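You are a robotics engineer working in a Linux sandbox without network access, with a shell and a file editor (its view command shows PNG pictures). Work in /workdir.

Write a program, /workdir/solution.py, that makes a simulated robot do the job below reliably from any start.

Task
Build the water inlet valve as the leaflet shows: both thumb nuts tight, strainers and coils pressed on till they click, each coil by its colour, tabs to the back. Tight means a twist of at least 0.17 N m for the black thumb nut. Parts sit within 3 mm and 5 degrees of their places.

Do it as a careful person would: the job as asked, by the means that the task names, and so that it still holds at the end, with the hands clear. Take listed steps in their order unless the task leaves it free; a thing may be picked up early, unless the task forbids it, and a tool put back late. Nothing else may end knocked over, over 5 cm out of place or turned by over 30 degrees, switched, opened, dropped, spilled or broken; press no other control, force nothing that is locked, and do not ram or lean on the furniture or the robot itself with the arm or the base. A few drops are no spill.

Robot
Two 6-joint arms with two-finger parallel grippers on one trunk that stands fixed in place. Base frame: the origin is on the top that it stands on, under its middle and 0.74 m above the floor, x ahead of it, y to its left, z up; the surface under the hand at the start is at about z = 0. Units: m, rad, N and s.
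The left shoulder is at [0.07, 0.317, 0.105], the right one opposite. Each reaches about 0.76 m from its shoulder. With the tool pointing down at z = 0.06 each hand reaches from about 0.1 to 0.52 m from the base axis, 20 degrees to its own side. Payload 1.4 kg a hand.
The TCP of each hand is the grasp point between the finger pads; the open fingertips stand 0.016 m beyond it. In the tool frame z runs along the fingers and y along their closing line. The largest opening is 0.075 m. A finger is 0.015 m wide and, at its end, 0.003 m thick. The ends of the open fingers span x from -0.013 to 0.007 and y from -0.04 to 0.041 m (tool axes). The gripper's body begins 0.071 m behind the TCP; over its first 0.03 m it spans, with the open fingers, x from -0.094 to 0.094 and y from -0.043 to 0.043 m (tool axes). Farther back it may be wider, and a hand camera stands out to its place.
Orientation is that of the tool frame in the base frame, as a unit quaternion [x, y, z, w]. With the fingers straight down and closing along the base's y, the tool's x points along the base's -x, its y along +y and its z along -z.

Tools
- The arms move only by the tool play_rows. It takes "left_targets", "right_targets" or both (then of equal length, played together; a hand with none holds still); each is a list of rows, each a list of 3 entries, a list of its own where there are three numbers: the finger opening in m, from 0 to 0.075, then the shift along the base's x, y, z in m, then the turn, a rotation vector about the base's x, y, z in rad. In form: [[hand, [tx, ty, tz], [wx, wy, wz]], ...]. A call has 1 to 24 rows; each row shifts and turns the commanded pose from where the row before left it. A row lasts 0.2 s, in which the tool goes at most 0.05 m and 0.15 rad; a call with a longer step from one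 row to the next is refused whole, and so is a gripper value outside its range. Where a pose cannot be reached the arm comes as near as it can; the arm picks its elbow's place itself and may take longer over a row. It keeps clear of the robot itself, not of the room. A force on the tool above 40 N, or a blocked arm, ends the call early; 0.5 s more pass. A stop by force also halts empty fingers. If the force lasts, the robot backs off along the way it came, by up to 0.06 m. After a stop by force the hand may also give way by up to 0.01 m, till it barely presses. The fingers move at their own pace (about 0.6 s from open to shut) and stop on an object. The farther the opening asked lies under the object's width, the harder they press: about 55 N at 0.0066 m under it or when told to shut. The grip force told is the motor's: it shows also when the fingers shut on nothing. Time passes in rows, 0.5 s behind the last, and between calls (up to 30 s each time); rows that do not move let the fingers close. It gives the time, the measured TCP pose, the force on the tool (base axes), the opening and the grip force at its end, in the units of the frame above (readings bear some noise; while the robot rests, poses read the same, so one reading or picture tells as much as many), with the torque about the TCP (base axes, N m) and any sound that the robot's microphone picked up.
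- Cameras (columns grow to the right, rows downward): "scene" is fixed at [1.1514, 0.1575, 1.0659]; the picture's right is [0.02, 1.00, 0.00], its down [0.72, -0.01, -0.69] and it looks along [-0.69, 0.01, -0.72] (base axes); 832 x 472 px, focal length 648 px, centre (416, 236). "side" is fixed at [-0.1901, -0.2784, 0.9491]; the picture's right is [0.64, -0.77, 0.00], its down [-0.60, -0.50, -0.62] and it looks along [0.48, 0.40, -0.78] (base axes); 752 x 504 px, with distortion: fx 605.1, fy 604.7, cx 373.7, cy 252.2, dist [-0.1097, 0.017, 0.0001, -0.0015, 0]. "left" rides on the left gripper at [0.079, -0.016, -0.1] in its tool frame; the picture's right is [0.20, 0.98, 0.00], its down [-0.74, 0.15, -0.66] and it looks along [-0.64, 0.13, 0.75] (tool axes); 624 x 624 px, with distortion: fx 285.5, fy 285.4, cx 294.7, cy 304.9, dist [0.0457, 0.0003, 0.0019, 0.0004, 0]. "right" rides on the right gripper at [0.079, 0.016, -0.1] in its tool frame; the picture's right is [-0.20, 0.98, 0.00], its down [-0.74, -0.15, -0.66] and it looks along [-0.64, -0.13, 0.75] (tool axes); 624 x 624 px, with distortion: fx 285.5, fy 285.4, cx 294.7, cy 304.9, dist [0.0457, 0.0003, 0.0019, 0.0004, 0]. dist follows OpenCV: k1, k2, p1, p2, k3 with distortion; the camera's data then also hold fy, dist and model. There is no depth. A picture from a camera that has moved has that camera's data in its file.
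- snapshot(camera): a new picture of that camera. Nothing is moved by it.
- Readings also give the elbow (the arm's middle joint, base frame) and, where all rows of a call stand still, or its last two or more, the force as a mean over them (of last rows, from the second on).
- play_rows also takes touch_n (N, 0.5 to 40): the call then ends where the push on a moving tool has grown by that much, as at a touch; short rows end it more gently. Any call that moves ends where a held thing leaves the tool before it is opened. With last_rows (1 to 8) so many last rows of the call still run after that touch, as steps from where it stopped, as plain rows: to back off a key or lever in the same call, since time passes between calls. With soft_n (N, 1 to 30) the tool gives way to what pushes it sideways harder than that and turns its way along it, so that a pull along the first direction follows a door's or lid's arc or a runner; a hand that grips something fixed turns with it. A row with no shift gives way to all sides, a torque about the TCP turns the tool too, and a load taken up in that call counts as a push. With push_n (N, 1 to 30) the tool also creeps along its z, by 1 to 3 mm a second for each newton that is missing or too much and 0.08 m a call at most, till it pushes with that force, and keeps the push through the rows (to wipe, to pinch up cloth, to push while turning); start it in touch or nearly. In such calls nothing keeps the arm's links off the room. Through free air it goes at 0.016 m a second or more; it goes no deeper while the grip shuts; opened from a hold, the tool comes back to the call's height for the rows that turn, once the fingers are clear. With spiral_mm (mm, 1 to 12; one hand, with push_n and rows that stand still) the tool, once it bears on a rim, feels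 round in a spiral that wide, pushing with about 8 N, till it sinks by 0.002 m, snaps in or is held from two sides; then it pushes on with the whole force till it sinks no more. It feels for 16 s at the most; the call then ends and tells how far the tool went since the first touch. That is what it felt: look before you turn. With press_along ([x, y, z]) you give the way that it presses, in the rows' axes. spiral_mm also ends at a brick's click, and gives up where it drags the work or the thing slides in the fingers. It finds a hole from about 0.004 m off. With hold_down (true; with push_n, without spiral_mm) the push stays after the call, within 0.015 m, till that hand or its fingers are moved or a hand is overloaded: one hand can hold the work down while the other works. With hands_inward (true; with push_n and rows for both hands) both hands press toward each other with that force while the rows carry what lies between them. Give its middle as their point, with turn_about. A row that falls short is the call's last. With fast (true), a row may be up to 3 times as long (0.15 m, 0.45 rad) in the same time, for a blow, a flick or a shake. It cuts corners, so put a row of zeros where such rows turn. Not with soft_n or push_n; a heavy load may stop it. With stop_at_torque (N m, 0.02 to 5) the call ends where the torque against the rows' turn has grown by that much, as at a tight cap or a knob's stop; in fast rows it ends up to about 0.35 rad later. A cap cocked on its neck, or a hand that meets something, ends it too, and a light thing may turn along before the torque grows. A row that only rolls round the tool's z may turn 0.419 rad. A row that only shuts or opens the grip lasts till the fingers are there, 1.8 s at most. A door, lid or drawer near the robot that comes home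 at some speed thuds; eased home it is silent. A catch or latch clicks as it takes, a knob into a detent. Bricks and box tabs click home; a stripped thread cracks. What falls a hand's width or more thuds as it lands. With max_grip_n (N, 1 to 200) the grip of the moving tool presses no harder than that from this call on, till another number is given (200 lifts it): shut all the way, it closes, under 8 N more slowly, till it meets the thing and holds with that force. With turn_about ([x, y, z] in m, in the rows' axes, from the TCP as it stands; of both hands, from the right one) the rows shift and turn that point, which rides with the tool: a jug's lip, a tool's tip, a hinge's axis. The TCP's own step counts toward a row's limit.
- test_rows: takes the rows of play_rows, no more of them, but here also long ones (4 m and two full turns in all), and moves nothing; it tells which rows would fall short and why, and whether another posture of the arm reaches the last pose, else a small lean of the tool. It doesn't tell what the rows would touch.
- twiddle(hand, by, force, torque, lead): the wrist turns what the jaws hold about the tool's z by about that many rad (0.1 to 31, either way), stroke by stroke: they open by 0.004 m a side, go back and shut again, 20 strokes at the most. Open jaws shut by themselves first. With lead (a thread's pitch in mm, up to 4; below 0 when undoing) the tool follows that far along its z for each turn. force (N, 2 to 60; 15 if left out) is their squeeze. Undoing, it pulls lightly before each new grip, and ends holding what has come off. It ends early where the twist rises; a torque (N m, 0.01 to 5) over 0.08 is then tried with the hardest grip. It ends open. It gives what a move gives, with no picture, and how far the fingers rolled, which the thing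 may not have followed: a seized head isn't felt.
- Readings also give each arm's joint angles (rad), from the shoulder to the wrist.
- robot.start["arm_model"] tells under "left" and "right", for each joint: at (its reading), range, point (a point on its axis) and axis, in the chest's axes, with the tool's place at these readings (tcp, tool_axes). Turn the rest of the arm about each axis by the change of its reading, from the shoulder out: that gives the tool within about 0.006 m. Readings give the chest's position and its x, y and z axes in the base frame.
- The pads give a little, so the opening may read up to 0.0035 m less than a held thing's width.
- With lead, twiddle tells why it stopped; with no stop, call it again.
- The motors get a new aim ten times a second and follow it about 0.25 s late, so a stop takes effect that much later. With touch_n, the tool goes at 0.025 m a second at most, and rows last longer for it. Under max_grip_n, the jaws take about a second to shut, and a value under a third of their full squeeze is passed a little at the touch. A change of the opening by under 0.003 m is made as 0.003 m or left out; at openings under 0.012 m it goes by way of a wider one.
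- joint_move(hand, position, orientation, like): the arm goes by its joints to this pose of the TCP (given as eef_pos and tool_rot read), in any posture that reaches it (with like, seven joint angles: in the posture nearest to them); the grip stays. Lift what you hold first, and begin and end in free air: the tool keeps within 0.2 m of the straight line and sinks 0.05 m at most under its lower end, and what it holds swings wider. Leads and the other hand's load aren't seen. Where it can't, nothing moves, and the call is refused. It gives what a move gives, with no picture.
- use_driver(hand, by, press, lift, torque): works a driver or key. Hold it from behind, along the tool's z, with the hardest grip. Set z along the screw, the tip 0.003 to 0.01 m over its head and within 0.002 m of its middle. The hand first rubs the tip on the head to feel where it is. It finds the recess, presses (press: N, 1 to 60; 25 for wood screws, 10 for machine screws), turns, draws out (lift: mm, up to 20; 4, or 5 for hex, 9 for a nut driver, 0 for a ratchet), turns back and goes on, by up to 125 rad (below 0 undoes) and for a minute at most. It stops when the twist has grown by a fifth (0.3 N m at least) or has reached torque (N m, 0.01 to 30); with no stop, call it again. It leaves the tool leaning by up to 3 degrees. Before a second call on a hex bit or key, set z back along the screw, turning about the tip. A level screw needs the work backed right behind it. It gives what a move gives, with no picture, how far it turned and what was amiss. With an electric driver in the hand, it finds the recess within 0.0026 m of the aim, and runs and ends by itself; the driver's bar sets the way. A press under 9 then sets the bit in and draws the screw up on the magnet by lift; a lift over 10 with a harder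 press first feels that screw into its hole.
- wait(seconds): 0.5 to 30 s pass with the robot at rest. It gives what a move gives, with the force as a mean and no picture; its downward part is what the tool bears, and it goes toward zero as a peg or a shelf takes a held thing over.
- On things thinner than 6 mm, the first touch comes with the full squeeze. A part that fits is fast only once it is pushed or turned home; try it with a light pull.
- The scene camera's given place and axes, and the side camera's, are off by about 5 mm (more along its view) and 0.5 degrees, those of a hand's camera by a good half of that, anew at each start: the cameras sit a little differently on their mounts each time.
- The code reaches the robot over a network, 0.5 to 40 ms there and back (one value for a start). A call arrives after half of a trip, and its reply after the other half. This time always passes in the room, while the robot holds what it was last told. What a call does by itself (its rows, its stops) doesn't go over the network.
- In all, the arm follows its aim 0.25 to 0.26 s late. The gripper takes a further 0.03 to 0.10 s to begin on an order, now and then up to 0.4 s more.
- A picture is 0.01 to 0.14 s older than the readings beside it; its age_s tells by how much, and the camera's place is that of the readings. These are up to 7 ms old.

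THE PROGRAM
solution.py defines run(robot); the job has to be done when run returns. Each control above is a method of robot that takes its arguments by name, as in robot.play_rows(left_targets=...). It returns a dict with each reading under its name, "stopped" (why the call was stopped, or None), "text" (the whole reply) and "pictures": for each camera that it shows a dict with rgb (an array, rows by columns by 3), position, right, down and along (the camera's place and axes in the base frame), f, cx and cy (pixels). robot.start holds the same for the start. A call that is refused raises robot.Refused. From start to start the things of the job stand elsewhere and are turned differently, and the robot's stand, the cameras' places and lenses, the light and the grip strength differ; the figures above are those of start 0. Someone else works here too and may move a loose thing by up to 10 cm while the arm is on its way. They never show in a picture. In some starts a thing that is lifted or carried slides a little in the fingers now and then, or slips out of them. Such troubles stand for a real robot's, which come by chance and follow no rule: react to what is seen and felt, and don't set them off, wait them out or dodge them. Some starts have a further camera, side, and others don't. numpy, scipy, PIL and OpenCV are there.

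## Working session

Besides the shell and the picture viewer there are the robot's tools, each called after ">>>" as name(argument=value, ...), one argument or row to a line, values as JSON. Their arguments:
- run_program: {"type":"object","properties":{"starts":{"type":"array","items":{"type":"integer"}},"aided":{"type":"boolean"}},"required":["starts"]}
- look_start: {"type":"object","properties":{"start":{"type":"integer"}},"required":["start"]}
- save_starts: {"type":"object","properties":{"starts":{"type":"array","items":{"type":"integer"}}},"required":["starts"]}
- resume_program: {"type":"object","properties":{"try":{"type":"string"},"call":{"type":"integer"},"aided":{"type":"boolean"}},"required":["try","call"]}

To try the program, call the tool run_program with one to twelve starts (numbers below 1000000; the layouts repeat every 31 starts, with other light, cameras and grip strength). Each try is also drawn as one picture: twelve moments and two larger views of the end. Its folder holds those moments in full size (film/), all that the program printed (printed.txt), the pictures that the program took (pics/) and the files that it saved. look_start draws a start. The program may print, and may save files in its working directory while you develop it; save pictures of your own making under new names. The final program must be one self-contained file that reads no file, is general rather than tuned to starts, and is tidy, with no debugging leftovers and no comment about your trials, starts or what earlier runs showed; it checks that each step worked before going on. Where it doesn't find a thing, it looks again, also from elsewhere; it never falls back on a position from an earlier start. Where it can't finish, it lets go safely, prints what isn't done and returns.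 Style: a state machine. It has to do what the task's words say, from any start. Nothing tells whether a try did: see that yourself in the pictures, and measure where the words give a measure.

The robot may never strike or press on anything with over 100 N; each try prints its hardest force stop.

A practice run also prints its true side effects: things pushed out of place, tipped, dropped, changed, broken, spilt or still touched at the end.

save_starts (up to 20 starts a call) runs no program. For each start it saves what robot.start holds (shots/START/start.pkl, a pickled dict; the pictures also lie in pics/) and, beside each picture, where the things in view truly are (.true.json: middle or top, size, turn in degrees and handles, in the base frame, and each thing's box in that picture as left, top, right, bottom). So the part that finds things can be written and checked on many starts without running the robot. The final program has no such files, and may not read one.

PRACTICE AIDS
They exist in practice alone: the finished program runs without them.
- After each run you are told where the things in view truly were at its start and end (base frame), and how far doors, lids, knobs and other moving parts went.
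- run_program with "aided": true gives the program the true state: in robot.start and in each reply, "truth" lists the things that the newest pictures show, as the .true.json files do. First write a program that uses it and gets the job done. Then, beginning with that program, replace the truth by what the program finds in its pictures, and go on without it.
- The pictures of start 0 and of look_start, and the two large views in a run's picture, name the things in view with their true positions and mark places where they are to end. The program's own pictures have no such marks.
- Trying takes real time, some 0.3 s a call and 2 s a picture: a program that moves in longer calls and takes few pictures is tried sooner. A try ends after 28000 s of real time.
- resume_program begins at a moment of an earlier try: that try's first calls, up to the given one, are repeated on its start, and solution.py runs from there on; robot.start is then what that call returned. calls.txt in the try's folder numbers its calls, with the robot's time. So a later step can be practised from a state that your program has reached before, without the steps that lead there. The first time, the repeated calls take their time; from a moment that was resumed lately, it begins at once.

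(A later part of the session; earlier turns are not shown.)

```bash
cd /workdir && cat src/e_search.py src/f_bench.py
```

```text
# ------------------------------------------------------------------------------ finding things

TABLE = np.array([[-0.02, -0.76], [0.465, 0.76]])  # where things may stand; the leaflet is beyond it


class Overhead:
    """A view's edges, redrawn as from straight above with a pixel to the millimetre."""

    LEVEL, HALF = 15 * MM, 300

    def __init__(self, view):
        self.view, self.eye = view, view.camera[:3, 3]
        grid = np.mgrid[-self.HALF:self.HALF, -self.HALF:self.HALF, 0:1][..., 0].transpose(1, 2, 0) * MM
        points = grid + [*self.eye[:2], self.LEVEL]
        pixels = view.project(points)
        seen = view.sees(pixels) & ((points - self.eye) @ view.camera[:3, 2] > 0.05)
        seen = cv2.erode(seen.astype(np.float32), np.ones((3, 3)))
        maps = [edges * seen for edges in edge_maps(view.sample(pixels), 0.9)] + [seen]
        self.maps = [np.rint(255 * image).astype(np.uint8) for image in maps]

    def layer(self, height, corner, size, cell):
        """The edge maps, and last what is seen at all, on a level grid at that height."""
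        gain = (self.eye[2] - self.LEVEL) / (self.eye[2] - height) / MM
        row, column = (corner - self.eye[:2]) * gain + self.HALF
        warp = np.array([[cell * gain, 0, column], [0, cell * gain, row]])
        spread = np.ones((2 * int(cell / MM / 1.5) + 1,) * 2)
        return np.array([cv2.warpAffine(cv2.dilate(image, spread), warp, (int(size[1]), int(size[0])),
                                        flags=cv2.INTER_LINEAR | cv2.WARP_INVERSE_MAP)
                         for image in self.maps], np.float32) / 255


def seek(overheads, shape, yaws, cell, floor=0.0, least=0.0, count=12):
    """Where the edges that a shape shows from above lie best on those seen: (score, pose), the best first."""
    shown = ~shape.hides(shape.points, UP)
    points, tangents = shape.points[shown], shape.tangents[shown]
    eyes = np.array([overhead.eye[:2] for overhead in overheads])
    corner = np.maximum(eyes.min(0) - 0.27, TABLE[0])
    rows, columns = size = ((np.minimum(eyes.max(0) + 0.27, TABLE[1]) - corner) / cell).astype(int)
    pad = int(np.linalg.norm(points[:, :2], axis=1).max() / cell) + 2
    heights = np.round(points[:, 2] / cell) * cell
    layers = {}
    for height in set(heights):
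        total = sum(overhead.layer(height + floor, corner - pad * cell, size + 2 * pad, cell) for overhead in overheads)
        layers[height] = total[:8] / np.maximum(total[8], 1)
    best, best_yaw = np.zeros((2, rows, columns), np.float32)
    for yaw in yaws:
        vote, turn = np.zeros_like(best), rot(UP * yaw).T
        steps = np.rint((points @ turn)[:, :2] / cell).astype(int) + pad
        for (i, j), k, height in zip(steps, direction_bins((tangents @ turn)[:, :2] * [1, -1]), heights):
            vote += layers[height][k, i:i + rows, j:j + columns]
        best_yaw[vote > best] = yaw
        best = np.maximum(best, vote)
    best, found = best / len(points), []
    while len(found) < count and best.max() > least:
        i, j = np.unravel_index(best.argmax(), best.shape)
        found.append((best[i, j], standing([*(corner + cell * np.array([i, j])), floor], float(best_yaw[i, j]))))
        cv2.circle(best, (int(j), int(i)), max(pad, int(0.02 / cell)), 0, -1)
    return found


def overheads(views):
    return [Overhead(view) for view in views]


def find_trays(views, bench):
    floor = np.mgrid[-0.12:0.121:0.02, -0.12:0.121:0.02, 0:1].reshape(3, -1).T
    found = seek(overheads(views), TRAY, np.arange(60) * 1.5 * DEG, 2 * MM, least=0.15, count=6)
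    return [T for _, T in found if not any(bench.over_valve(point) for point in apply(T, floor))][:2]


def ring_colour(view, shape, T, *rings):
    """The colour of level circles on a shape, each given by its height and radius in millimetres."""
    points = np.array([(radius * np.cos(angle), radius * np.sin(angle), height)
                       for height, radius in rings for angle in ALL_ROUND]) * MM
    pixels = view.project(apply(T, points))
    shown = view.sees(pixels) & ~shape.hides(points, apply(inv(T), view.camera[:3, 3]))
    return np.median(view.sample(pixels[None])[0][shown], 0) + 1 if shown.any() else np.full(3, np.nan)


def is_grey(rgb):
    return np.ptp(rgb) < 0.25 * rgb.max()


def is_green(rgb):
    return rgb[1] > rgb[0] + 25 and rgb[1] > rgb[2] + 12


def coil_of(rgb, ground):
    red, _, blue = rgb
    return RED if red > blue + 35 else BLUE if blue > red + 45 else WHITE if rgb.mean() > ground else None


def recognise(view, kind, T):
    """Which kind of part the colours tell of, where the outline of that kind was found; or None."""
    colour = lambda height, radius, x=0: ring_colour(view, kind.shape, T @ pose(None, [x * MM, 0, 0]), (height, radius))
    if kind.fallen:
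        right = has_its_colour(view, kind, T)
    elif kind is DIAPHRAGM:
        right = colour(13.5, 2.5).min() > 1.9 * colour(3.1, 11).max()
    elif kind is TUBE:
        right = is_grey(colour(13.9, 11)) and colour(13.9, 11).mean() > 0.7 * colour(0, 23).mean()
    elif kind is NUT:
        right = is_grey(colour(13, 7.5)) and colour(13, 7.5).mean() < 0.8 * colour(0, 23).mean()
    elif kind is STRAINER:
        right = is_green(colour(17.5, 10.8))
    elif kind is PLATE:
        right = sum(colour(4, 2, x).mean() < 0.85 * colour(4, 11, x).mean() for x in BOWLS) >= 2
    else:
        right = colour(29, 2.5).mean() < 0.65 * colour(29, 9).mean()
        kind = coil_of(colour(28.7, 14), colour(0, 26).mean())
    return kind if right else None


def has_its_colour(view, kind, T):
    """Whether the widest drum of a fallen part has the colour of its kind."""
    z0, z1, radius = widest_drum(kind.shape.shape) / MM
    rgb = ring_colour(view, kind.shape.shape, T @ kind.shape.lie,
                      (z0, radius - 1.7), ((z0 + z1) / 2, radius), (z1, radius - 1.7))
    ground = ring_colour(view, kind.shape, T, (0, 26)).mean()
    if kind.name == STRAINER.name:
        return is_green(rgb)
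    if kind.name in (DIAPHRAGM.name, NUT.name):
        return is_grey(rgb) and rgb.mean() < 0.75 * ground
    if kind.name in (TUBE.name, WHITE.name):
        return is_grey(rgb) and rgb.mean() > 0.45 * ground
    return not is_grey(rgb) and rgb.argmax() == (0 if kind.name == RED.name else 2) and rgb[1] < 0.8 * rgb.max()


def refine(view, kind, guess, turns=(0,)):
    """The fit of a loose part's outline close to the guess."""
    guess = snap(view, kind.shape, [stepped(guess, [0, 0, turn, 0, 0, 0]) for turn in turns], 8 if kind is PLATE else 3)
    doubt = [0.7 * DEG, 0.7 * DEG, 1e-4 if kind.grips is None else 10 * DEG, 3 * MM, 3 * MM, 2 * MM]
    return fit(view, kind.shape, guess, doubt, widths=(3, 2, 1.5, 1, 1) if kind is PLATE else (2, 1.5, 1, 1))


def slant(view, point):
    return apart(view.camera[:3, 3], point) / view.camera[2, 3]


def identify(view, kind, guess):
    """A part of that shape near the guess: (how well it is seen, its kind, its pose), or None."""
    found = refine(view, kind, guess, (0,) if kind.grips is None or kind is PLATE else ALL_ROUND)
    kind = recognise(view, kind, found.pose) if found.quality > 0.55 else None
    if kind is None:
        return None
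    corners = apply(found.pose, np.vstack(kind.shape.hulls()))
    around = np.vstack([corners, 2 * found.pose[:3, 3] * [1, 1, 0] + corners * [-1, -1, 1]])
    unseen = 1 - view.sees(view.project(around)).mean()
    return found.quality - 0.8 * unseen - 0.1 * slant(view, found.pose[:3, 3]), kind, found.pose


def find_parts(views, bench):
    """The upright loose parts that the views show."""
    tops = overheads(views)
    plates = [(PLATE, guess) for floor in (2 * MM, 16 * MM)
              for _, guess in seek(tops, PLATE.shape, np.arange(90) * 2 * DEG, 2 * MM, floor, 0.22, 3)]
    sightings = []
    for top in tops:
        guesses = [(kind, guess) for kind in (DIAPHRAGM, TUBE, NUT, STRAINER, RED)
                   for _, guess in seek([top], kind.shape, [0], MM, 3 * MM, 0.16)]
        sightings += [identify(top.view, kind, guess) for kind, guess in guesses + plates
                      if not bench.over_valve(guess[:3, 3], 5 * MM)]
    parts = []
    for merit, kind, T in sorted(filter(None, sightings), key=lambda sighting: -sighting[0]):
        if merit > 0.45 and bench.lacks(kind, parts) and not any(part.covers(T[:3, 3]) for part in parts):
            parts.append(Part(kind, T))
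    return parts


def lumps(view, bench):
    """Spots on the table where the view shows edges of all directions close together."""
    maps = [cv2.GaussianBlur(edges[80:-80, 80:-80], (0, 0), 11) for edges in padded_edge_maps(view)]
    lumpiness, spots = np.prod(maps, 0) ** (1 / 8), []
    while len(spots) < 16 and lumpiness.max() > 0.012:
        pixel = cv2.minMaxLoc(lumpiness)[3]
        cv2.circle(lumpiness, pixel, 26, 0, -1)
        spot = view.at_height(pixel, 15 * MM)
        if (slant(view, spot) < 1.4 and TABLE[0, 0] < spot[0] < bench.far and not bench.over_valve(spot)
                and all(apart(spot, foot) > 0.075 for foot in [(0, 0)] + [arm.base for arm in bench.arms])):
            spots.append([*spot[:2], 3 * MM])
    return spots


def fallen_sightings(view, bench, name):
    for spot, kind in product(lumps(view, bench), [kind for kind in FALLEN if kind.name == name]):
        guesses = [standing(spot, yaw) for yaw in ((0,) if kind.grips is None else ALL_ROUND)]
        yield identify(view, kind, snap(view, kind.shape, guesses, 20))


def support(views, part):
    """How many more of a part's outline points than by chance lie on edges, in all the views."""
    kind = copy(part.kind)
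    kind.shape = Tipped(kind.shape, np.eye(4))
    fits = [refine(view, kind, part.pose) for view in views if slant(view, part.position) < 1.4]
    return sum(found.count * max(0.0, found.quality - 0.45) for found in fits)


def with_fallen(parts, views, bench, name):
    """The parts, and those of that name which have fallen over; one may have passed for upright."""
    sightings = [sighting for view in views for sighting in fallen_sightings(view, bench, name) if sighting]
    fallen = [Part(kind, T) for merit, kind, T in sightings if merit > 0.2 and not bench.over_valve(T[:3, 3], 5 * MM)]
    supports = {part: support(views, part) for part in parts + fallen}
    for part in sorted(fallen, key=supports.get, reverse=True):
        others = [other for other in parts if not other.covers(part.position)]
        rivals = [supports[other] for other in parts if other not in others]
        if supports[part] > 1.1 * max(rivals + [11]) and bench.lacks(part.kind, others):
            parts = others + [part]
    return parts


# ------------------------------------------------------------------ what is known about the bench

@dataclass(eq=False)
class Part:
    """A loose part where it was last seen."""
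    kind: Kind
    pose: np.ndarray
    spurned: list = field(default_factory=list)  # grasps that did not work on it
    doubted: bool = False                        # it may be gone from there

    @property
    def position(self):
        return self.pose[:3, 3]

    @property
    def upright(self):
        """The pose that it would have if it were righted about where it is gripped."""
        grip = UP * (self.kind.tips + 4 * MM)
        return standing(apply(self.pose, grip) - grip, yaw_of(self.pose))

    def covers(self, point):
        """Whether it leaves no room for another part to stand there."""
        return self.kind.shape.distance(apply(inv(self.pose), [point]))[0] < 10 * MM


@dataclass(eq=False)
class Seat:
    """A place on the valve for one part."""
    kind: Kind
    position: np.ndarray
    done: bool = False

    def pose(self, turn=0.0, height=None):
        """The part's pose in the valve's frame: home, or with its foot at that height."""
        return standing([*self.position[:2], self.position[2] if height is None else height], turn)

    def holds(self, T):
        """Whether a part with that pose in the valve's frame is home."""
        error = difference(self.pose(), T)
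        return np.linalg.norm(error[:3]) < 2.6 * MM and np.linalg.norm(error[3:]) < 4.2 * DEG

    def __str__(self):
        return f"{self.kind.name} at {self.position[0] / MM:+.0f} mm"


class Bench:
    """The arms, the valve and the loose parts, and the looking that keeps them up to date."""

    TRAVEL = 0.135  # height of the TCP at which an empty hand clears everything

    def __init__(self, robot):
        self.robot = robot
        self.arms = [Arm(robot, side) for side in ("left", "right")]
        self.builder = self.helper = self.active = None
        self.chance = np.random.default_rng(0)
        self.valve, self.valve_lost = None, False
        self.parts, self.trays, self.blocked = [], [], []
        self.seats = [Seat(kind, np.array([x * MM, y * MM, kind.seated])) for kind, x, y in LEAFLET]

    def assembly(self, pending=False, exact=False):
        return assembled(sum(seat.done for seat in self.seats), pending, exact)

    def clearance(self, points, but=None):
        """The least distance from the points to the valve, the trays' rims and the loose parts."""
        middle = points.mean(0)
        reach = np.linalg.norm(points - middle, axis=1).max() + 0.05
        things = [(self.assembly(), self.valve, 0.13)] + [(TRAY, T, 0.19) for T in self.trays]
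        things += [(p.kind.shape, p.pose, p.kind.span + 0.03) for p in self.parts if p is not but]
        return min([shape.distance(apply(inv(T), points)).min() for shape, T, size in things
                    if apart(T[:3, 3], middle) < reach + size], default=1.0)

    @property
    def far(self):
        """Where the trays end; just behind that the leaflet leans back."""
        return max([T[0, 3] + 0.13 for T in self.trays], default=TABLE[1, 0])

    def ground(self):
        """Spots where a part may be put down: on the trays and round them, well within the table's edges."""
        sides = [T[1, 3] for T in self.trays + [self.valve]]
        return np.mgrid[0.09:self.far - 0.04:0.02, min(sides) - 0.22:max(sides) + 0.23:0.02, 0:1].reshape(3, -1).T

    def on_tray(self, point):
        return any(np.abs(apply(inv(T), point)[:2]).max() < 0.13 for T in self.trays)

    def over_valve(self, point, margin=0.0):
        return bool((np.abs(apply(inv(self.valve), point)[:2]) < np.array([0.11, 0.054]) + margin).all())

    def in_context(self, shape, T):
        """A part's shape at the pose T; on the valve, that is in the way of the view."""
        if self.over_valve(T[:3, 3]) and isinstance(shape, Shape):
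            return shape.joined(self.assembly(), apply(inv(T), self.valve[:3, 3]), edges=False)
        return shape

    def lacks(self, kind, parts):
        """Whether more parts of that kind are needed than are among these."""
        needed = sum(seat.kind.name == kind.name and not seat.done for seat in self.seats)
        return sum(part.kind.name == kind.name for part in parts) < needed

    def note(self, found, older):
        """Lists the parts just found, and then older ones as long as any are lacking."""
        self.parts = list(found)
        for old in older:
            twins = [part for part in found if apart(part.position, old.position) < 0.02]
            if twins:
                twins[0].spurned = old.spurned
            elif not old.doubted and self.lacks(old.kind, self.parts):
                self.parts.append(old)

    # Moving about.

    def park(self, arm):
        azimuth = np.sign(arm.base[1]) * 0.6
        position = arm.base + 0.27 * np.array([np.cos(azimuth), np.sin(azimuth), 0]) + UP * 0.15
        arm.anchor()
        arm.follow(arm.route(arm.q, arm.reaching(pose(pointing_down(azimuth, 0.1), position)), self.TRAVEL))
        self.active = None

    def make_room(self, arm):
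        """Only one arm at a time is away from its parking place."""
        if self.active not in (None, arm):
            self.park(self.active)

    def travel(self, arm, goal, height=TRAVEL):
        """Goes up, across and down, and comes to rest for a picture."""
        self.make_room(arm)
        self.active = arm
        arm.anchor()
        if not arm.follow(arm.route(arm.q, goal, height), still=3):
            raise Setback(f"the {arm.side} arm was stopped on its way")

    # Pictures.

    def picture(self, arm):
        view = View(self.robot.snapshot(camera=arm.side)["pictures"][arm.side])
        view.arm, view.joints, view.tool = arm, arm.link, arm.pose()
        view.camera = view.tool @ arm.mount
        view.hide(gripper_hulls(arm.gap), view.tool)
        return view

    def viewpoints(self, arm, spots):
        """A few arm postures, others each time, from which the camera shows all the spots."""
        probe = View(self.robot.start["pictures"][arm.side])
        probe.camera = arm.mount
        probe.hide(gripper_hulls(OPEN), np.eye(4))
        around = spots + 0.022 * np.array([[1, 0, 0], [-1, 0, 0], [0, 1, 0], [0, -1, 0]])[:, None]
        options = []
        for (radius, height, lean), turn in product(((0.19, 0.15, -0.1), (0.25, 0.18, 0.02), (0.33, 0.18, 0.2)),
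                                                    (-1.3, -0.65, 0, 0.65, 1.3)):
            ahead = arm.reaching(pose(pointing_down(turn, lean), arm.base + [radius, 0, height]))
            for azimuth in np.arange(-1.6, 1.6, 0.16) + self.chance.uniform(0, 0.16):
                q = ahead + np.eye(6)[0] * azimuth * np.sign(arm.chain.axes[0, 2])
                tool = arm.pose(q)
                if apart(tool[:3, 3], (0, 0)) > 0.19 and arm.chain.margin(q) > 0.04:
                    probe.camera = tool @ arm.mount
                    rays = spots - probe.camera[:3, 3]
                    steep = np.hypot(rays[:, 0], rays[:, 1]) < -1.15 * rays[:, 2]
                    options.append((azimuth, q, steep & probe.sees(probe.project(around)).all(0)))
        chosen, unseen = [], np.ones(len(spots), bool)
        while options:
            azimuth, q, shown = options.pop(np.argmax([(shown & unseen).sum() for _, _, shown in options]))
            if (shown & unseen).sum() <= len(spots) / 500:
                break
            if arm.allows(arm.route(arm.q, q, self.TRAVEL), OPEN):
                chosen.append((azimuth, q))
                unseen &= ~shown
        return [q for _, q in sorted(chosen, key=lambda entry: entry[0] * -np.sign(arm.base[1]))]

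    def survey(self, around=None, radius=0.14):
        """Pictures of all that the arms can reach, or of the ground near one point."""
        spots = np.mgrid[0:0.461:0.02, -0.75:0.751:0.02, 0.015:1].reshape(3, -1).T
        if around is not None:
            spots = spots[np.linalg.norm(spots[:, :2] - around[:2], axis=1) < radius]
        distances = np.array([np.linalg.norm(spots - arm.base, axis=1) for arm in self.arms])
        views = []
        for arm, distance in zip(self.arms, distances):
            own = spots[(distance == distances.min(0)) & (distance > 0.075) & (distance < 0.47)]
            if len(own):
                self.make_room(arm)
                arm.opening = OPEN
                for q in self.viewpoints(arm, own):
                    self.travel(arm, q)
                    views.append(self.picture(arm))
        return views

    def calibrate_mount(self, arm, picture):
        """Finds from the fingers' outline how the camera truly sits on the gripper."""
        view, shape = View(picture), finger_shape(arm.gap)
        tool = arm.read_pose
        _, pixels, normals = shape.outline(view, tool)
        shift = best_shift(view, pixels, normals, 14)[0] / view.focal * 0.13
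        mount = inv(tool) @ view.camera
        found = fit(view, shape, tool, [0.004] * 3 + [2 * MM] * 3, mount[:3, 3], (5, 4, 3, 2, 2, 1.5, 1, 1),
                    np.r_[0, 0, 0, mount[:3, :2] @ shift])
        arm.mount = arm.fingers_mount = inv(found.pose) @ view.camera if found.quality > 0.5 else mount
        return found.quality > 0.5

    def lock_valve(self, view, guess, pending=False):
        """The valve's pose as this view shows it, or None.  If it isn't near the guess, the camera
        may point some degrees aside, so the outline is sought all round."""
        shape, eye = self.assembly(pending), view.camera[:3, 3]
        doubt = np.array([1 * DEG] * 3 + [4 * MM] * 3)
        found = fit(view, shape, guess, doubt, widths=(7, 5, 4, 3, 2, 1.5, 1, 1))
        options = []
        for turn, farther in product((-8, -4, 0, 4, 8), (-0.06, 0, 0.06)) if found.quality < 0.62 else ():
            start = shifted(stepped(guess, [0, 0, turn * DEG, 0, 0, 0]), (guess[:3, 3] - eye) * farther)
            _, pixels, normals = shape.outline(view, start)
            if len(pixels) > 60:
                shift, score = best_shift(view, pixels, normals, 60)
                swing = rot(np.cross(view.ray(pixels.mean(0)), view.ray(pixels.mean(0) + shift)))
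                options.append((score, pose(swing, eye - swing @ eye) @ start))
        for _, start in sorted(options, key=lambda option: -option[0])[:5]:
            other = fit(view, shape, start, 4 * doubt, widths=(5, 4, 4, 3, 3, 2, 2, 1.5, 1, 1))
            if other.quality > found.quality + 0.02 and other.count > 60:
                found = other
            if found.quality > 0.7:
                break
        expected = np.linalg.norm(difference(found.pose, guess) * np.repeat([1, 0.15], 3)) < 8 * MM
        if found.quality < (0.4 if expected else 0.47) or found.count < 60:
            return None
        return fit(view, self.assembly(pending, exact=True), found.pose, doubt, widths=(1.5, 1, 1)).pose

    def find_valve(self, views, pending=False):
        """Where the valve stands, as far as a camera that may point a little aside can tell; or None."""
        shape, yaws = self.assembly(pending), np.arange(72) * 5 * DEG
        candidates = [(score, guess, top.view) for top in overheads(views)
                      for score, guess in seek([top], shape, yaws, 4 * MM, count=2)]
        for _, guess, view in sorted(candidates, key=lambda candidate: -candidate[0])[:4]:
            if self.lock_valve(view, guess, pending) is not None:
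                return guess
        return None

    def follow_valve(self, view, pending=False):
        """The valve's pose as this view shows it; it is also noted as where the valve now stands."""
        valve = self.lock_valve(view, self.valve, pending)
        self.valve_lost = valve is None
        if self.valve_lost:
            raise Setback("the valve is not where it was")
        self.valve = standing([*valve[:2, 3], 0], yaw_of(valve))
        return valve

    def refind_valve(self):
        """Looks for the valve round its last place; the fingers keep what they hold."""
        spots = self.valve[:3, 3] + np.mgrid[-0.1:0.101:0.02, -0.12:0.121:0.02, 0.03:1].reshape(3, -1).T
        for q in self.viewpoints(self.builder, spots[spots[:, 0] < TABLE[1, 0]]):
            self.travel(self.builder, q, 0.15)
            view = self.picture(self.builder)
            guess = self.find_valve([view])
            if guess is not None:
                self.valve = guess
                self.follow_valve(view)
                return
        raise Setback("the valve is not to be seen")

    def in_seat(self, seat, view):
        """The pose, in the valve's frame, of the part that this view shows in or on the seat; or None."""
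        kind, valve, fits = seat.kind, self.follow_valve(view, pending=True), []
        tilts = [np.zeros(2)] + [lean * DEG * np.array([np.cos(way), np.sin(way)])
                                 for lean in {PLATE: (), DIAPHRAGM: (10, 22)}.get(kind, (8,)) for way in ALL_ROUND[::4]]
        for height, tilt in product(np.arange(kind.seated, kind.mouths[0] + 3 * MM, 3 * MM), tilts):
            place = seat.pose(0, height)
            shape = kind.shape.joined(self.assembly(), -place[:3, 3], edges=False)
            guess = valve @ stepped(place, [*tilt, 0, 0, 0, 0])
            doubt = [1.5 * DEG + np.hypot(*tilt) / 4] * 2 + [1e-4 if kind.grips is None else 5 * DEG, MM, MM, 2 * MM]
            fits.append(fit(view, shape, guess, doubt, widths=(3, 2, 2, 1.5, 1, 1)))
        home, best = fits[0], best_of(fits)
        clear = home.quality > max(0.45, best.quality - 0.12)
        if seat.holds(inv(valve) @ home.pose) and (clear or home.quality > 0.5 and recognise(view, kind, home.pose)):
            return inv(valve) @ home.pose
        T = inv(valve) @ best.pose
        likely = kind in COILS and best.quality > 0.65 or recognise(view, kind, best.pose) is kind
        return T if likely and best.quality > 0.5 and T[2, 3] > kind.seated - 2 * MM else None

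    def valve_viewpoints(self, arm, target):
        """Arm postures, well apart from each other, from which the camera shows the target."""
        toward = arm.azimuth(target)
        probe = View(self.robot.start["pictures"][arm.side])
        found = []
        for radius in (0.21, 0.27, 0.33, 0.39):
            for aside in (-0.7, -0.35, 0, 0.35, 0.7):
                for turn in (-1.4, -0.9, -0.45, 0, 0.45, 0.9, 1.4):
                    for height, lean in ((0.125, 0.0), (0.17, 0.2), (0.15, 0.4), (0.2, 0.55)):
                        azimuth = toward + aside
                        position = arm.base + [radius * np.cos(azimuth), radius * np.sin(azimuth), height]
                        tool = pose(pointing_down(azimuth + turn, lean), position)
                        probe.camera = tool @ arm.mount
                        column, row = probe.project(target)
                        if 0.17 < position[0] < 0.37 and 140 < column < 460 and 100 < row < 270:
                            q = arm.joints_for(tool)
                            if q is not None and arm.chain.margin(q) > 0.05:
                                found.append((apart(probe.camera[:3, 3], target) + 0.1 * lean, q))
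        chosen = [q for _, q in sorted(found, key=lambda entry: entry[0])[:1]]
        while found and len(chosen) < 8:
            novelty = lambda entry: min(np.linalg.norm((entry[1] - q) * [2, 2, 1, 1, 1, 0.7]) for q in chosen) - entry[0]
            chosen.append(max(found, key=novelty)[1])
        return chosen

    def calibrate_joints(self, arm, guess):
        """Finds the joints' offsets from views of the valve, which lies flat and still; gives its pose."""
        sightings = []
        for count, q in enumerate(self.valve_viewpoints(arm, guess[:3, 3] + UP * 0.03)):
            self.travel(arm, q)
            view = self.picture(arm)
            seen = self.lock_valve(view, guess)
            if seen is None:
                if count > 1 and not sightings:
                    break
                continue
            sightings.append((arm.link + arm.FLEX * arm.chain.gravity(arm.link), inv(view.camera) @ seen))
            guess, misfit = self.solve_offsets(arm, sightings, seen)
            if misfit > 5:
                sightings = sightings[-1:]
                guess, _ = self.solve_offsets(arm, sightings, seen)
            if len(sightings) == 5:
                break
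        if len(sightings) < 2:
            raise Setback(f"the {arm.side} camera does not find the valve")
        if self.valve is not None:
            arm.stand = self.valve @ inv(guess) @ arm.stand
        return guess

    @staticmethod
    def solve_offsets(arm, sightings, guess):
        """Sets the arm's offsets and the camera's turn about the fingers; gives the valve's pose
        and the worst misfit in pixels."""
        marks = np.array([(x, y, z) for x in (-90, 90) for y, z in ((-50, 10), (15, 45), (50, 10))]) * MM

        def pixels(valve):
            p = apply(valve, marks)
            return 285 * p[:, :2] / p[:, 2:]

        def mount(x):
            return pose(rot(x[10:]), -UP * 10 * MM) @ shifted(arm.fingers_mount, UP * 10 * MM)

        def misfits(x):
            valve = standing(x[6:9], x[9])
            return np.array([pixels(inv(arm.chain.pose(q + x[:6]) @ mount(x)) @ valve) - pixels(seen)
                             for q, seen in sightings])

        prior = np.r_[1e3, [25] * 5, 0, 0, 700, 0, [170] * 3]
        x = least_squares(lambda x: np.r_[0.6 * misfits(x).ravel(), prior * x],
                          np.r_[arm.offset, guess[:2, 3], 0, yaw_of(guess), 0, 0, 0], max_nfev=10).x
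        arm.offset, arm.stand, arm.mount = x[:6], pose(None, -UP * x[8]), mount(x)
        return standing([x[6], x[7], 0], x[9]), np.abs(misfits(x)).max()
```

```bash
cd /workdir && sed -n 1,300p src/g_hands.py
```

```text
# ----------------------------------------------------------------------------------- handling

LOOK = 22 * MM  # how far above a part's top the fingertips wait while the camera looks at it

# Twists in N m as they are read, which is with up to 0.15 N m of the joints' friction.  The lesser
# one counts where the pads slip on the knurl before the other is reached.
AMPLE_TWIST, LEAST_TWIST = 0.45, 0.34
ROUND_NUT = 35 * MM  # the fingers' opening between strokes
LEANS = (0, -0.23, 0.23, -0.46, 0.46, -0.69)
RIGHTING_LEANS = LEANS + (0.69, -0.6, 0.6)


@dataclass
class Grasp:
    """How an arm takes a part: the tool's heading against the part, and its lean.  Where the tool
    has to stand aside, along the closing line, one finger draws the part in as they shut."""
    arm: Arm
    kind: Kind
    heading: float
    lean: float = 0.0
    aside: float = 0.0
    spare: float = 20 * MM  # how much wider than the part the fingers open
    shallow: float = 0.0    # how much higher than usual they stay
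    cost: float = 0.0

    @property
    def opening(self):
        return self.kind.width + self.spare + 2 * abs(self.aside)

    @property
    def sweep(self):
        """Openings that the fingers pass through as they shut."""
        return np.arange(self.opening, 0 if self.aside else self.kind.width, -12 * MM)

    def tool(self, lower=0.0):
        """The tool's pose in the part's frame."""
        R = pointing_down(self.heading, self.lean)
        height = self.kind.tips + self.shallow - lower + 4 * MM + 3 * MM * abs(self.lean)
        return pose(R, UP * height - R[:, 2] * (TIP - 4 * MM) + R[:, 1] * self.aside)

    def gets_round(self):
        """Whether the open fingers clear the part itself."""
        points = apply(self.tool(), hand_points(self.opening))
        return not self.kind.fallen or self.kind.shape.distance(points).min() > 4 * MM

    def risk(self):
        if self.kind.fallen:
            risk = 12 * max(0.25, self.righted()[0]) + 25 * min(0.5, abs(np.sin(self.heading))) * bool(self.kind.grips)
        else:
            risk = 2 * abs(self.lean) + 0.4 * abs(np.sin(2 * self.heading)) * bool(self.kind.grips)
        return risk + 3 * bool(self.aside) + 2 * (self.spare < 15 * MM) + 3 * bool(self.shallow)

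    def righted(self):
        """The least tilt that leaning the tool over leaves a fallen part with, and that lean."""
        part = (inv(self.tool()) @ self.kind.shape.lie)[:3, :3]
        return min((tilt_of(pointing_down(0, lean) @ part), lean) for lean in RIGHTING_LEANS)


class Planner:
    """Chooses grasps, wrist turns and places that the arms can reach with the fingers clear."""

    def __init__(self, bench):
        self.bench = bench

    def cost(self, arm, tool, gaps, but=None, rise=0.012):
        """How awkward a tool pose is with these openings; None if it can't be had, also when raised by rise."""
        q = arm.joints_for(tool)
        if q is None or arm.chain.margin(q) < 0.07:
            return None
        q = arm.joints_for(shifted(tool, UP * rise), q)
        if q is None or arm.chain.margin(q) < 0.04:
            return None
        points = apply(tool, np.vstack([hand_points(gap) for gap in gaps]))
        room = self.bench.clearance(points, but)
        wrist = apply(arm.stand, arm.chain.frames(q)[2][3:]) + [0.06, 0, 0]
        to_leaflet = self.bench.far + 0.02 - (np.vstack([points, wrist]) @ [1, 0, -0.37]).max()
        if room < 1.0 * MM or to_leaflet < 0:
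            return None
        return (0.15 * abs(q[5]) + 3 * max(0.0, 0.25 - arm.chain.margin(q)) + max(0.0, 9 - room / MM) / 4
                + 10 * max(0.0, 0.06 - to_leaflet))

    def feasible(self, arm, tool, gap, rise=0.03):
        """Asks the robot whether it gets there and has some room to correct, without meeting itself."""
        self.bench.make_room(arm)
        try:
            goal, outward = arm.reaching(tool), arm.outward(tool[:3, 3])
            asides = [np.cross(UP, outward), -UP, -np.cross(UP, outward)] + [UP * k - outward for k in (0, 4, 8, 12)]
            room = [arm.reaching(shifted(tool, 7 * MM * aside), goal) for aside in asides]
            way = arm.route(arm.q, arm.reaching(shifted(tool, UP * rise), goal), Bench.TRAVEL)
            return arm.allows(way[::-(len(way) // 16 + 1)][::-1] + [goal] + room, gap)
        except Setback:
            return False

    def can_take(self, grasp, T):
        return self.feasible(grasp.arm, T @ grasp.tool(), grasp.opening)

    def picks(self, arm, part, leans=(0,)):
        """The grasps of a part by an arm, the best first."""
        kind, grasps = part.kind, []
        if apart(arm.base, part.position) > 0.55:
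            return grasps
        cramped = len(leans) > 1 and kind is not PLATE and apart(arm.base, part.position) < 0.14
        for heading, lean, off_centre, spare, shallow in product(
                ALL_ROUND if kind.grips is None else kind.grips, leans, range(1 + cramped), (20 * MM, 11 * MM),
                range(1 + (kind.fallen or kind in COILS))):
            outward = np.sign(np.sin(arm.azimuth(part.position) - yaw_of(part.pose) - heading))
            aside = off_centre * outward * (OPEN - kind.width - spare) / 2
            grasp = Grasp(arm, kind, heading, lean, aside, spare, shallow * 5 * MM)
            cost = self.cost(arm, part.upright @ grasp.tool(), grasp.sweep, part) if grasp.gets_round() else None
            if cost is not None:
                tried = sum(g.arm is arm and abs(np.sin(g.heading - heading)) < 0.6 for g in part.spurned)
                grasp.cost = cost + grasp.risk() + 3 * tried
                grasps.append(grasp)
        return sorted(grasps, key=lambda grasp: grasp.cost)

    def fitting(self, grasp, seat):
        """The least awkward turn for a part so held to go into its seat: (cost, turn), or None."""
        kind, options = grasp.kind, []
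        for turn in ALL_ROUND if kind.turns is None else kind.turns:
            tool = self.bench.valve @ seat.pose(turn, kind.seated + kind.slide) @ grasp.tool()
            cost = self.cost(grasp.arm, tool, [kind.width + 5 * MM], rise=kind.mouths[0] - kind.seated + 2 * MM)
            if cost is not None:
                options.append((cost + 0.3 * abs(np.cos(turn + grasp.heading)), turn, tool))
        return next(((cost, turn) for cost, turn, tool in sorted(options, key=lambda option: option[0])
                     if self.feasible(grasp.arm, tool, kind.width)), None)

    def fittings(self, seat):
        """For each heading of the builder's tool on a part that can go into the seat: (cost, turn)."""
        kind, builder = seat.kind, self.bench.builder
        if kind.grips is None:
            best = self.fitting(Grasp(builder, kind, 0.0), seat)
            return {heading: (best[0], best[1] - heading) for heading in ALL_ROUND if best}
        found = {heading: self.fitting(Grasp(builder, kind, heading), seat) for heading in kind.grips}
        return {heading: best for heading, best in found.items() if best}

    def direct(self, part, fittings):
        """The builder's best upright grasp that leads straight into the seat, or None."""
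        grasps = [grasp for grasp in self.picks(self.bench.builder, part) if grasp.heading in fittings]
        grasps.sort(key=lambda grasp: grasp.cost + fittings[grasp.heading][0])
        return next((grasp for grasp in grasps if self.can_take(grasp, part.upright)), None)

    def any_grasp(self, part):
        """The best grasp by either arm, leaning if it has to."""
        leans = RIGHTING_LEANS if part.kind.fallen else LEANS
        grasps = [grasp for arm in self.bench.arms for grasp in self.picks(arm, part, leans)]
        grasps.sort(key=lambda grasp: grasp.cost)
        return next((grasp for grasp in grasps[:60] + grasps[60::8] if self.can_take(grasp, part.upright)), None)

    def free_places(self, kind, but, strain):
        """For each spot where a part has room round it, its poses there; the least strain first."""
        bench = self.bench
        length = kind.span + 0.014
        footprint = np.mgrid[-length:length + MM:length / 6, 0:1, 0.008:1].reshape(3, -1).T
        for on_tray, room in product((False, True), (0.045, 0.03)):
            for spot in sorted(bench.ground(), key=strain):
                if (bench.on_tray(spot) == on_tray and strain(spot) < 1
                        and all(apart(spot, other) > 0.05 for other in bench.blocked)):
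                    places = [standing(spot, yaw) for yaw in ALL_ROUND]
                    yield [T for T in places if bench.clearance(apply(T, footprint), but) > room]

    def righting(self, grasp, part):
        """Where a fallen part is set down with the tool leaning the other way.  If that is not
        enough to stand it up, the arm can do the same once more there."""
        arm, (tilt, lean) = grasp.arm, grasp.righted()
        leaning = [replace(grasp, lean=way * lean).tool() for way in ((1, -1) if tilt > 0.4 else (1,))]

        def strain(spot):
            return (0.5 * apart(spot, part.position) + 2 * max(0.0, 0.24 - apart(spot, (0, 0)))
                    + 2 * max(0.0, apart(spot, arm.base) - 0.33) + (not 0.18 < apart(spot, arm.base) < 0.42))

        def suits(T):
            return (self.bench.clearance(apply(T @ leaning[0], hand_points(grasp.opening)), part) > 6 * MM
                    and all(self.cost(arm, T @ tool, [grasp.opening], part, 0.035) is not None for tool in leaning))

        for places in self.free_places(grasp.kind, part, strain):
            places.sort(key=lambda T: abs(np.cos(yaw_of(T) + grasp.heading - arm.azimuth(T[:3, 3]))))
            for T in islice(filter(suits, places), 2):
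                if all(self.feasible(arm, T @ tool, grasp.opening) for tool in leaning):
                    return T @ leaning[0] @ inv(grasp.tool())
        return None

    def strain(self, spot):
        """How ill a spot suits for handing a part over; 1 or more where it does not."""
        bench = self.bench
        return (sum(max(0.0, apart(spot, arm.base) - 0.3) for arm in bench.arms) + max(0.0, 0.17 - apart(spot, (0, 0)))
                + (not 0.17 < apart(spot, bench.builder.base) < 0.43))

    def staging(self, grasp, part, fittings):
        """Where the part, so held, is best put down for the builder to take it into its seat."""
        kind = grasp.kind
        if kind.fallen:
            return self.righting(grasp, part)
        for places in self.free_places(kind, part, self.strain):
            options = []
            for T in places:
                cost = self.cost(grasp.arm, T @ grasp.tool(), [kind.width + 20 * MM], part)
                if cost is None:
                    continue
                next_grasps = [] if kind.grips is None else self.picks(self.bench.builder, Part(kind, T))
                onward = [g.cost + fittings[g.heading][0] for g in next_grasps if g.heading in fittings]
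                if onward or kind.grips is None:
                    options.append((cost + min(onward, default=0.0), T))
            for _, T in sorted(options, key=lambda option: option[0])[:4]:
                if self.can_take(grasp, T) and self.direct(Part(kind, T), fittings):
                    return T
        return None


class Hand:
    """An arm at work on one part."""

    def __init__(self, bench, grasp):
        self.bench, self.grasp, self.arm, self.kind = bench, grasp, grasp.arm, grasp.kind
        self.held = None   # the part's pose in the tool's frame
        self.grip_gap = 0.0

    # Taking.

    def locate(self, view, guess, close):
        """A loose part's pose as this view shows it, or None; from close up it is known quite well."""
        kind, shape = self.kind, self.bench.in_context(self.kind.shape, guess)
        doubt = [0.7 * DEG, 0.7 * DEG, 1e-4 if kind.grips is None else 10 * DEG, 5 * MM, 5 * MM, 3 * MM]

        def measure(turns):
            start = snap(view, shape, [stepped(guess, [0, 0, t * DEG, 0, 0, 0]) for t in turns], 8 if close else 22)
            return fit(view, shape, start, doubt, widths=(3, 3, 2, 2, 1.5, 1, 1))

        found = measure((0,) if kind.grips is None else (-4, 0, 4) if kind is PLATE or close else (-10, 0, 10))
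        if kind in COILS and not close:
            turned = measure(range(0, 360, 10))
            found = turned if turned.quality > found.quality + 0.07 else found
        return found.pose if found.quality > (0.38 if close else 0.43) - 0.08 * kind.fallen else None

    def grasp_pose(self, part):
        """The fingertips reach past the plate's lower face where that is off the table."""
        return part.upright @ self.grasp.tool(3 * MM if self.kind is PLATE and part.position[2] > 10 * MM else 0)

    def approach(self, part):
        """Brings the open fingers round the part; tells whether it is still turned as was planned for."""
        arm, kind, yaw = self.arm, self.kind, yaw_of(part.pose)
        arm.opening = self.grasp.opening
        rise = UP * (kind.top - kind.tips + LOOK)
        self.bench.travel(arm, arm.reaching(shifted(self.grasp_pose(part), rise)))
        self.look_at(part, close=False)
        if abs(wrap(yaw_of(part.pose) - yaw)) > 20 * DEG:
            return False
        above = shifted(self.grasp_pose(part), UP * 3 * MM)
        if not (arm.line(shifted(above, 0.6 * rise)) and arm.line(above, still=2)):
            raise Setback("the fingers were stopped on their way down")
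        self.look_at(part, close=True)
        return True

    def look_at(self, part, close):
        seen = self.locate(self.bench.picture(self.arm), part.pose, close)
        if seen is None:
            raise Setback(f"the {self.kind.name} is no longer where it was")
        part.pose = seen

    def surround(self, part):
        """Brings the open fingers to just where they are to shut; gives the tool's pose."""
        goal, leeway = self.grasp_pose(part), max(2 * MM, 0.2 * (self.kind.top - self.kind.tips))
        for upward in (0.35 * leeway, 0.7 * leeway):
            self.arm.settle(goal, 1.0 * MM, upward, 1.2 * DEG, tries=10)
            error = difference(goal, self.arm.pose())
            if np.hypot(*error[:2]) < 3.5 * MM and abs(error[2]) < leeway:
                return self.arm.pose()
        raise Setback(f"the fingers did not get round the {self.kind.name}")

    def take(self, part):
        """Shuts the fingers on the part.  If they meet a wider bit of it, they were too low; if none, too high."""
        arm, kind = self.arm, self.kind
        for _ in range(2):
            before = self.surround(part)
            arm.grip(0.0)
            if abs(arm.gap + MM - kind.width) < (0.6 * kind.width if kind.fallen else 3.5 * MM):
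                break
            part.pose = shifted(part.pose, UP * np.sign(arm.gap - kind.width) * 2.5 * MM)
            arm.grip(self.grasp.opening)
        else:
            raise Setback(f"the fingers did not close on the {kind.name}")
        self.grip_gap = arm.gap
        held = inv(before) @ part.pose
        held[1, 3] -= apply(held, self.pivot)[1]
        if kind is PLATE:
            held[:3, :3] = self.grasp.tool()[:3, :3].T
        self.held = held

    def lift(self):
        """Raises the part clear of the table or of its seat, and looks at how it is held."""
        foot = self.foot()[:3, 3]
        if self.bench.over_valve(foot):
            self.arm.rise(max(0.0, self.kind.mouths[0] + 9 * MM - foot[2]), pace=0.2)
        else:
            self.arm.rise(25 * MM)
        self.check_hold()
        self.look_in_hand(self.bench.picture(self.arm), fresh=True)

    @property
```

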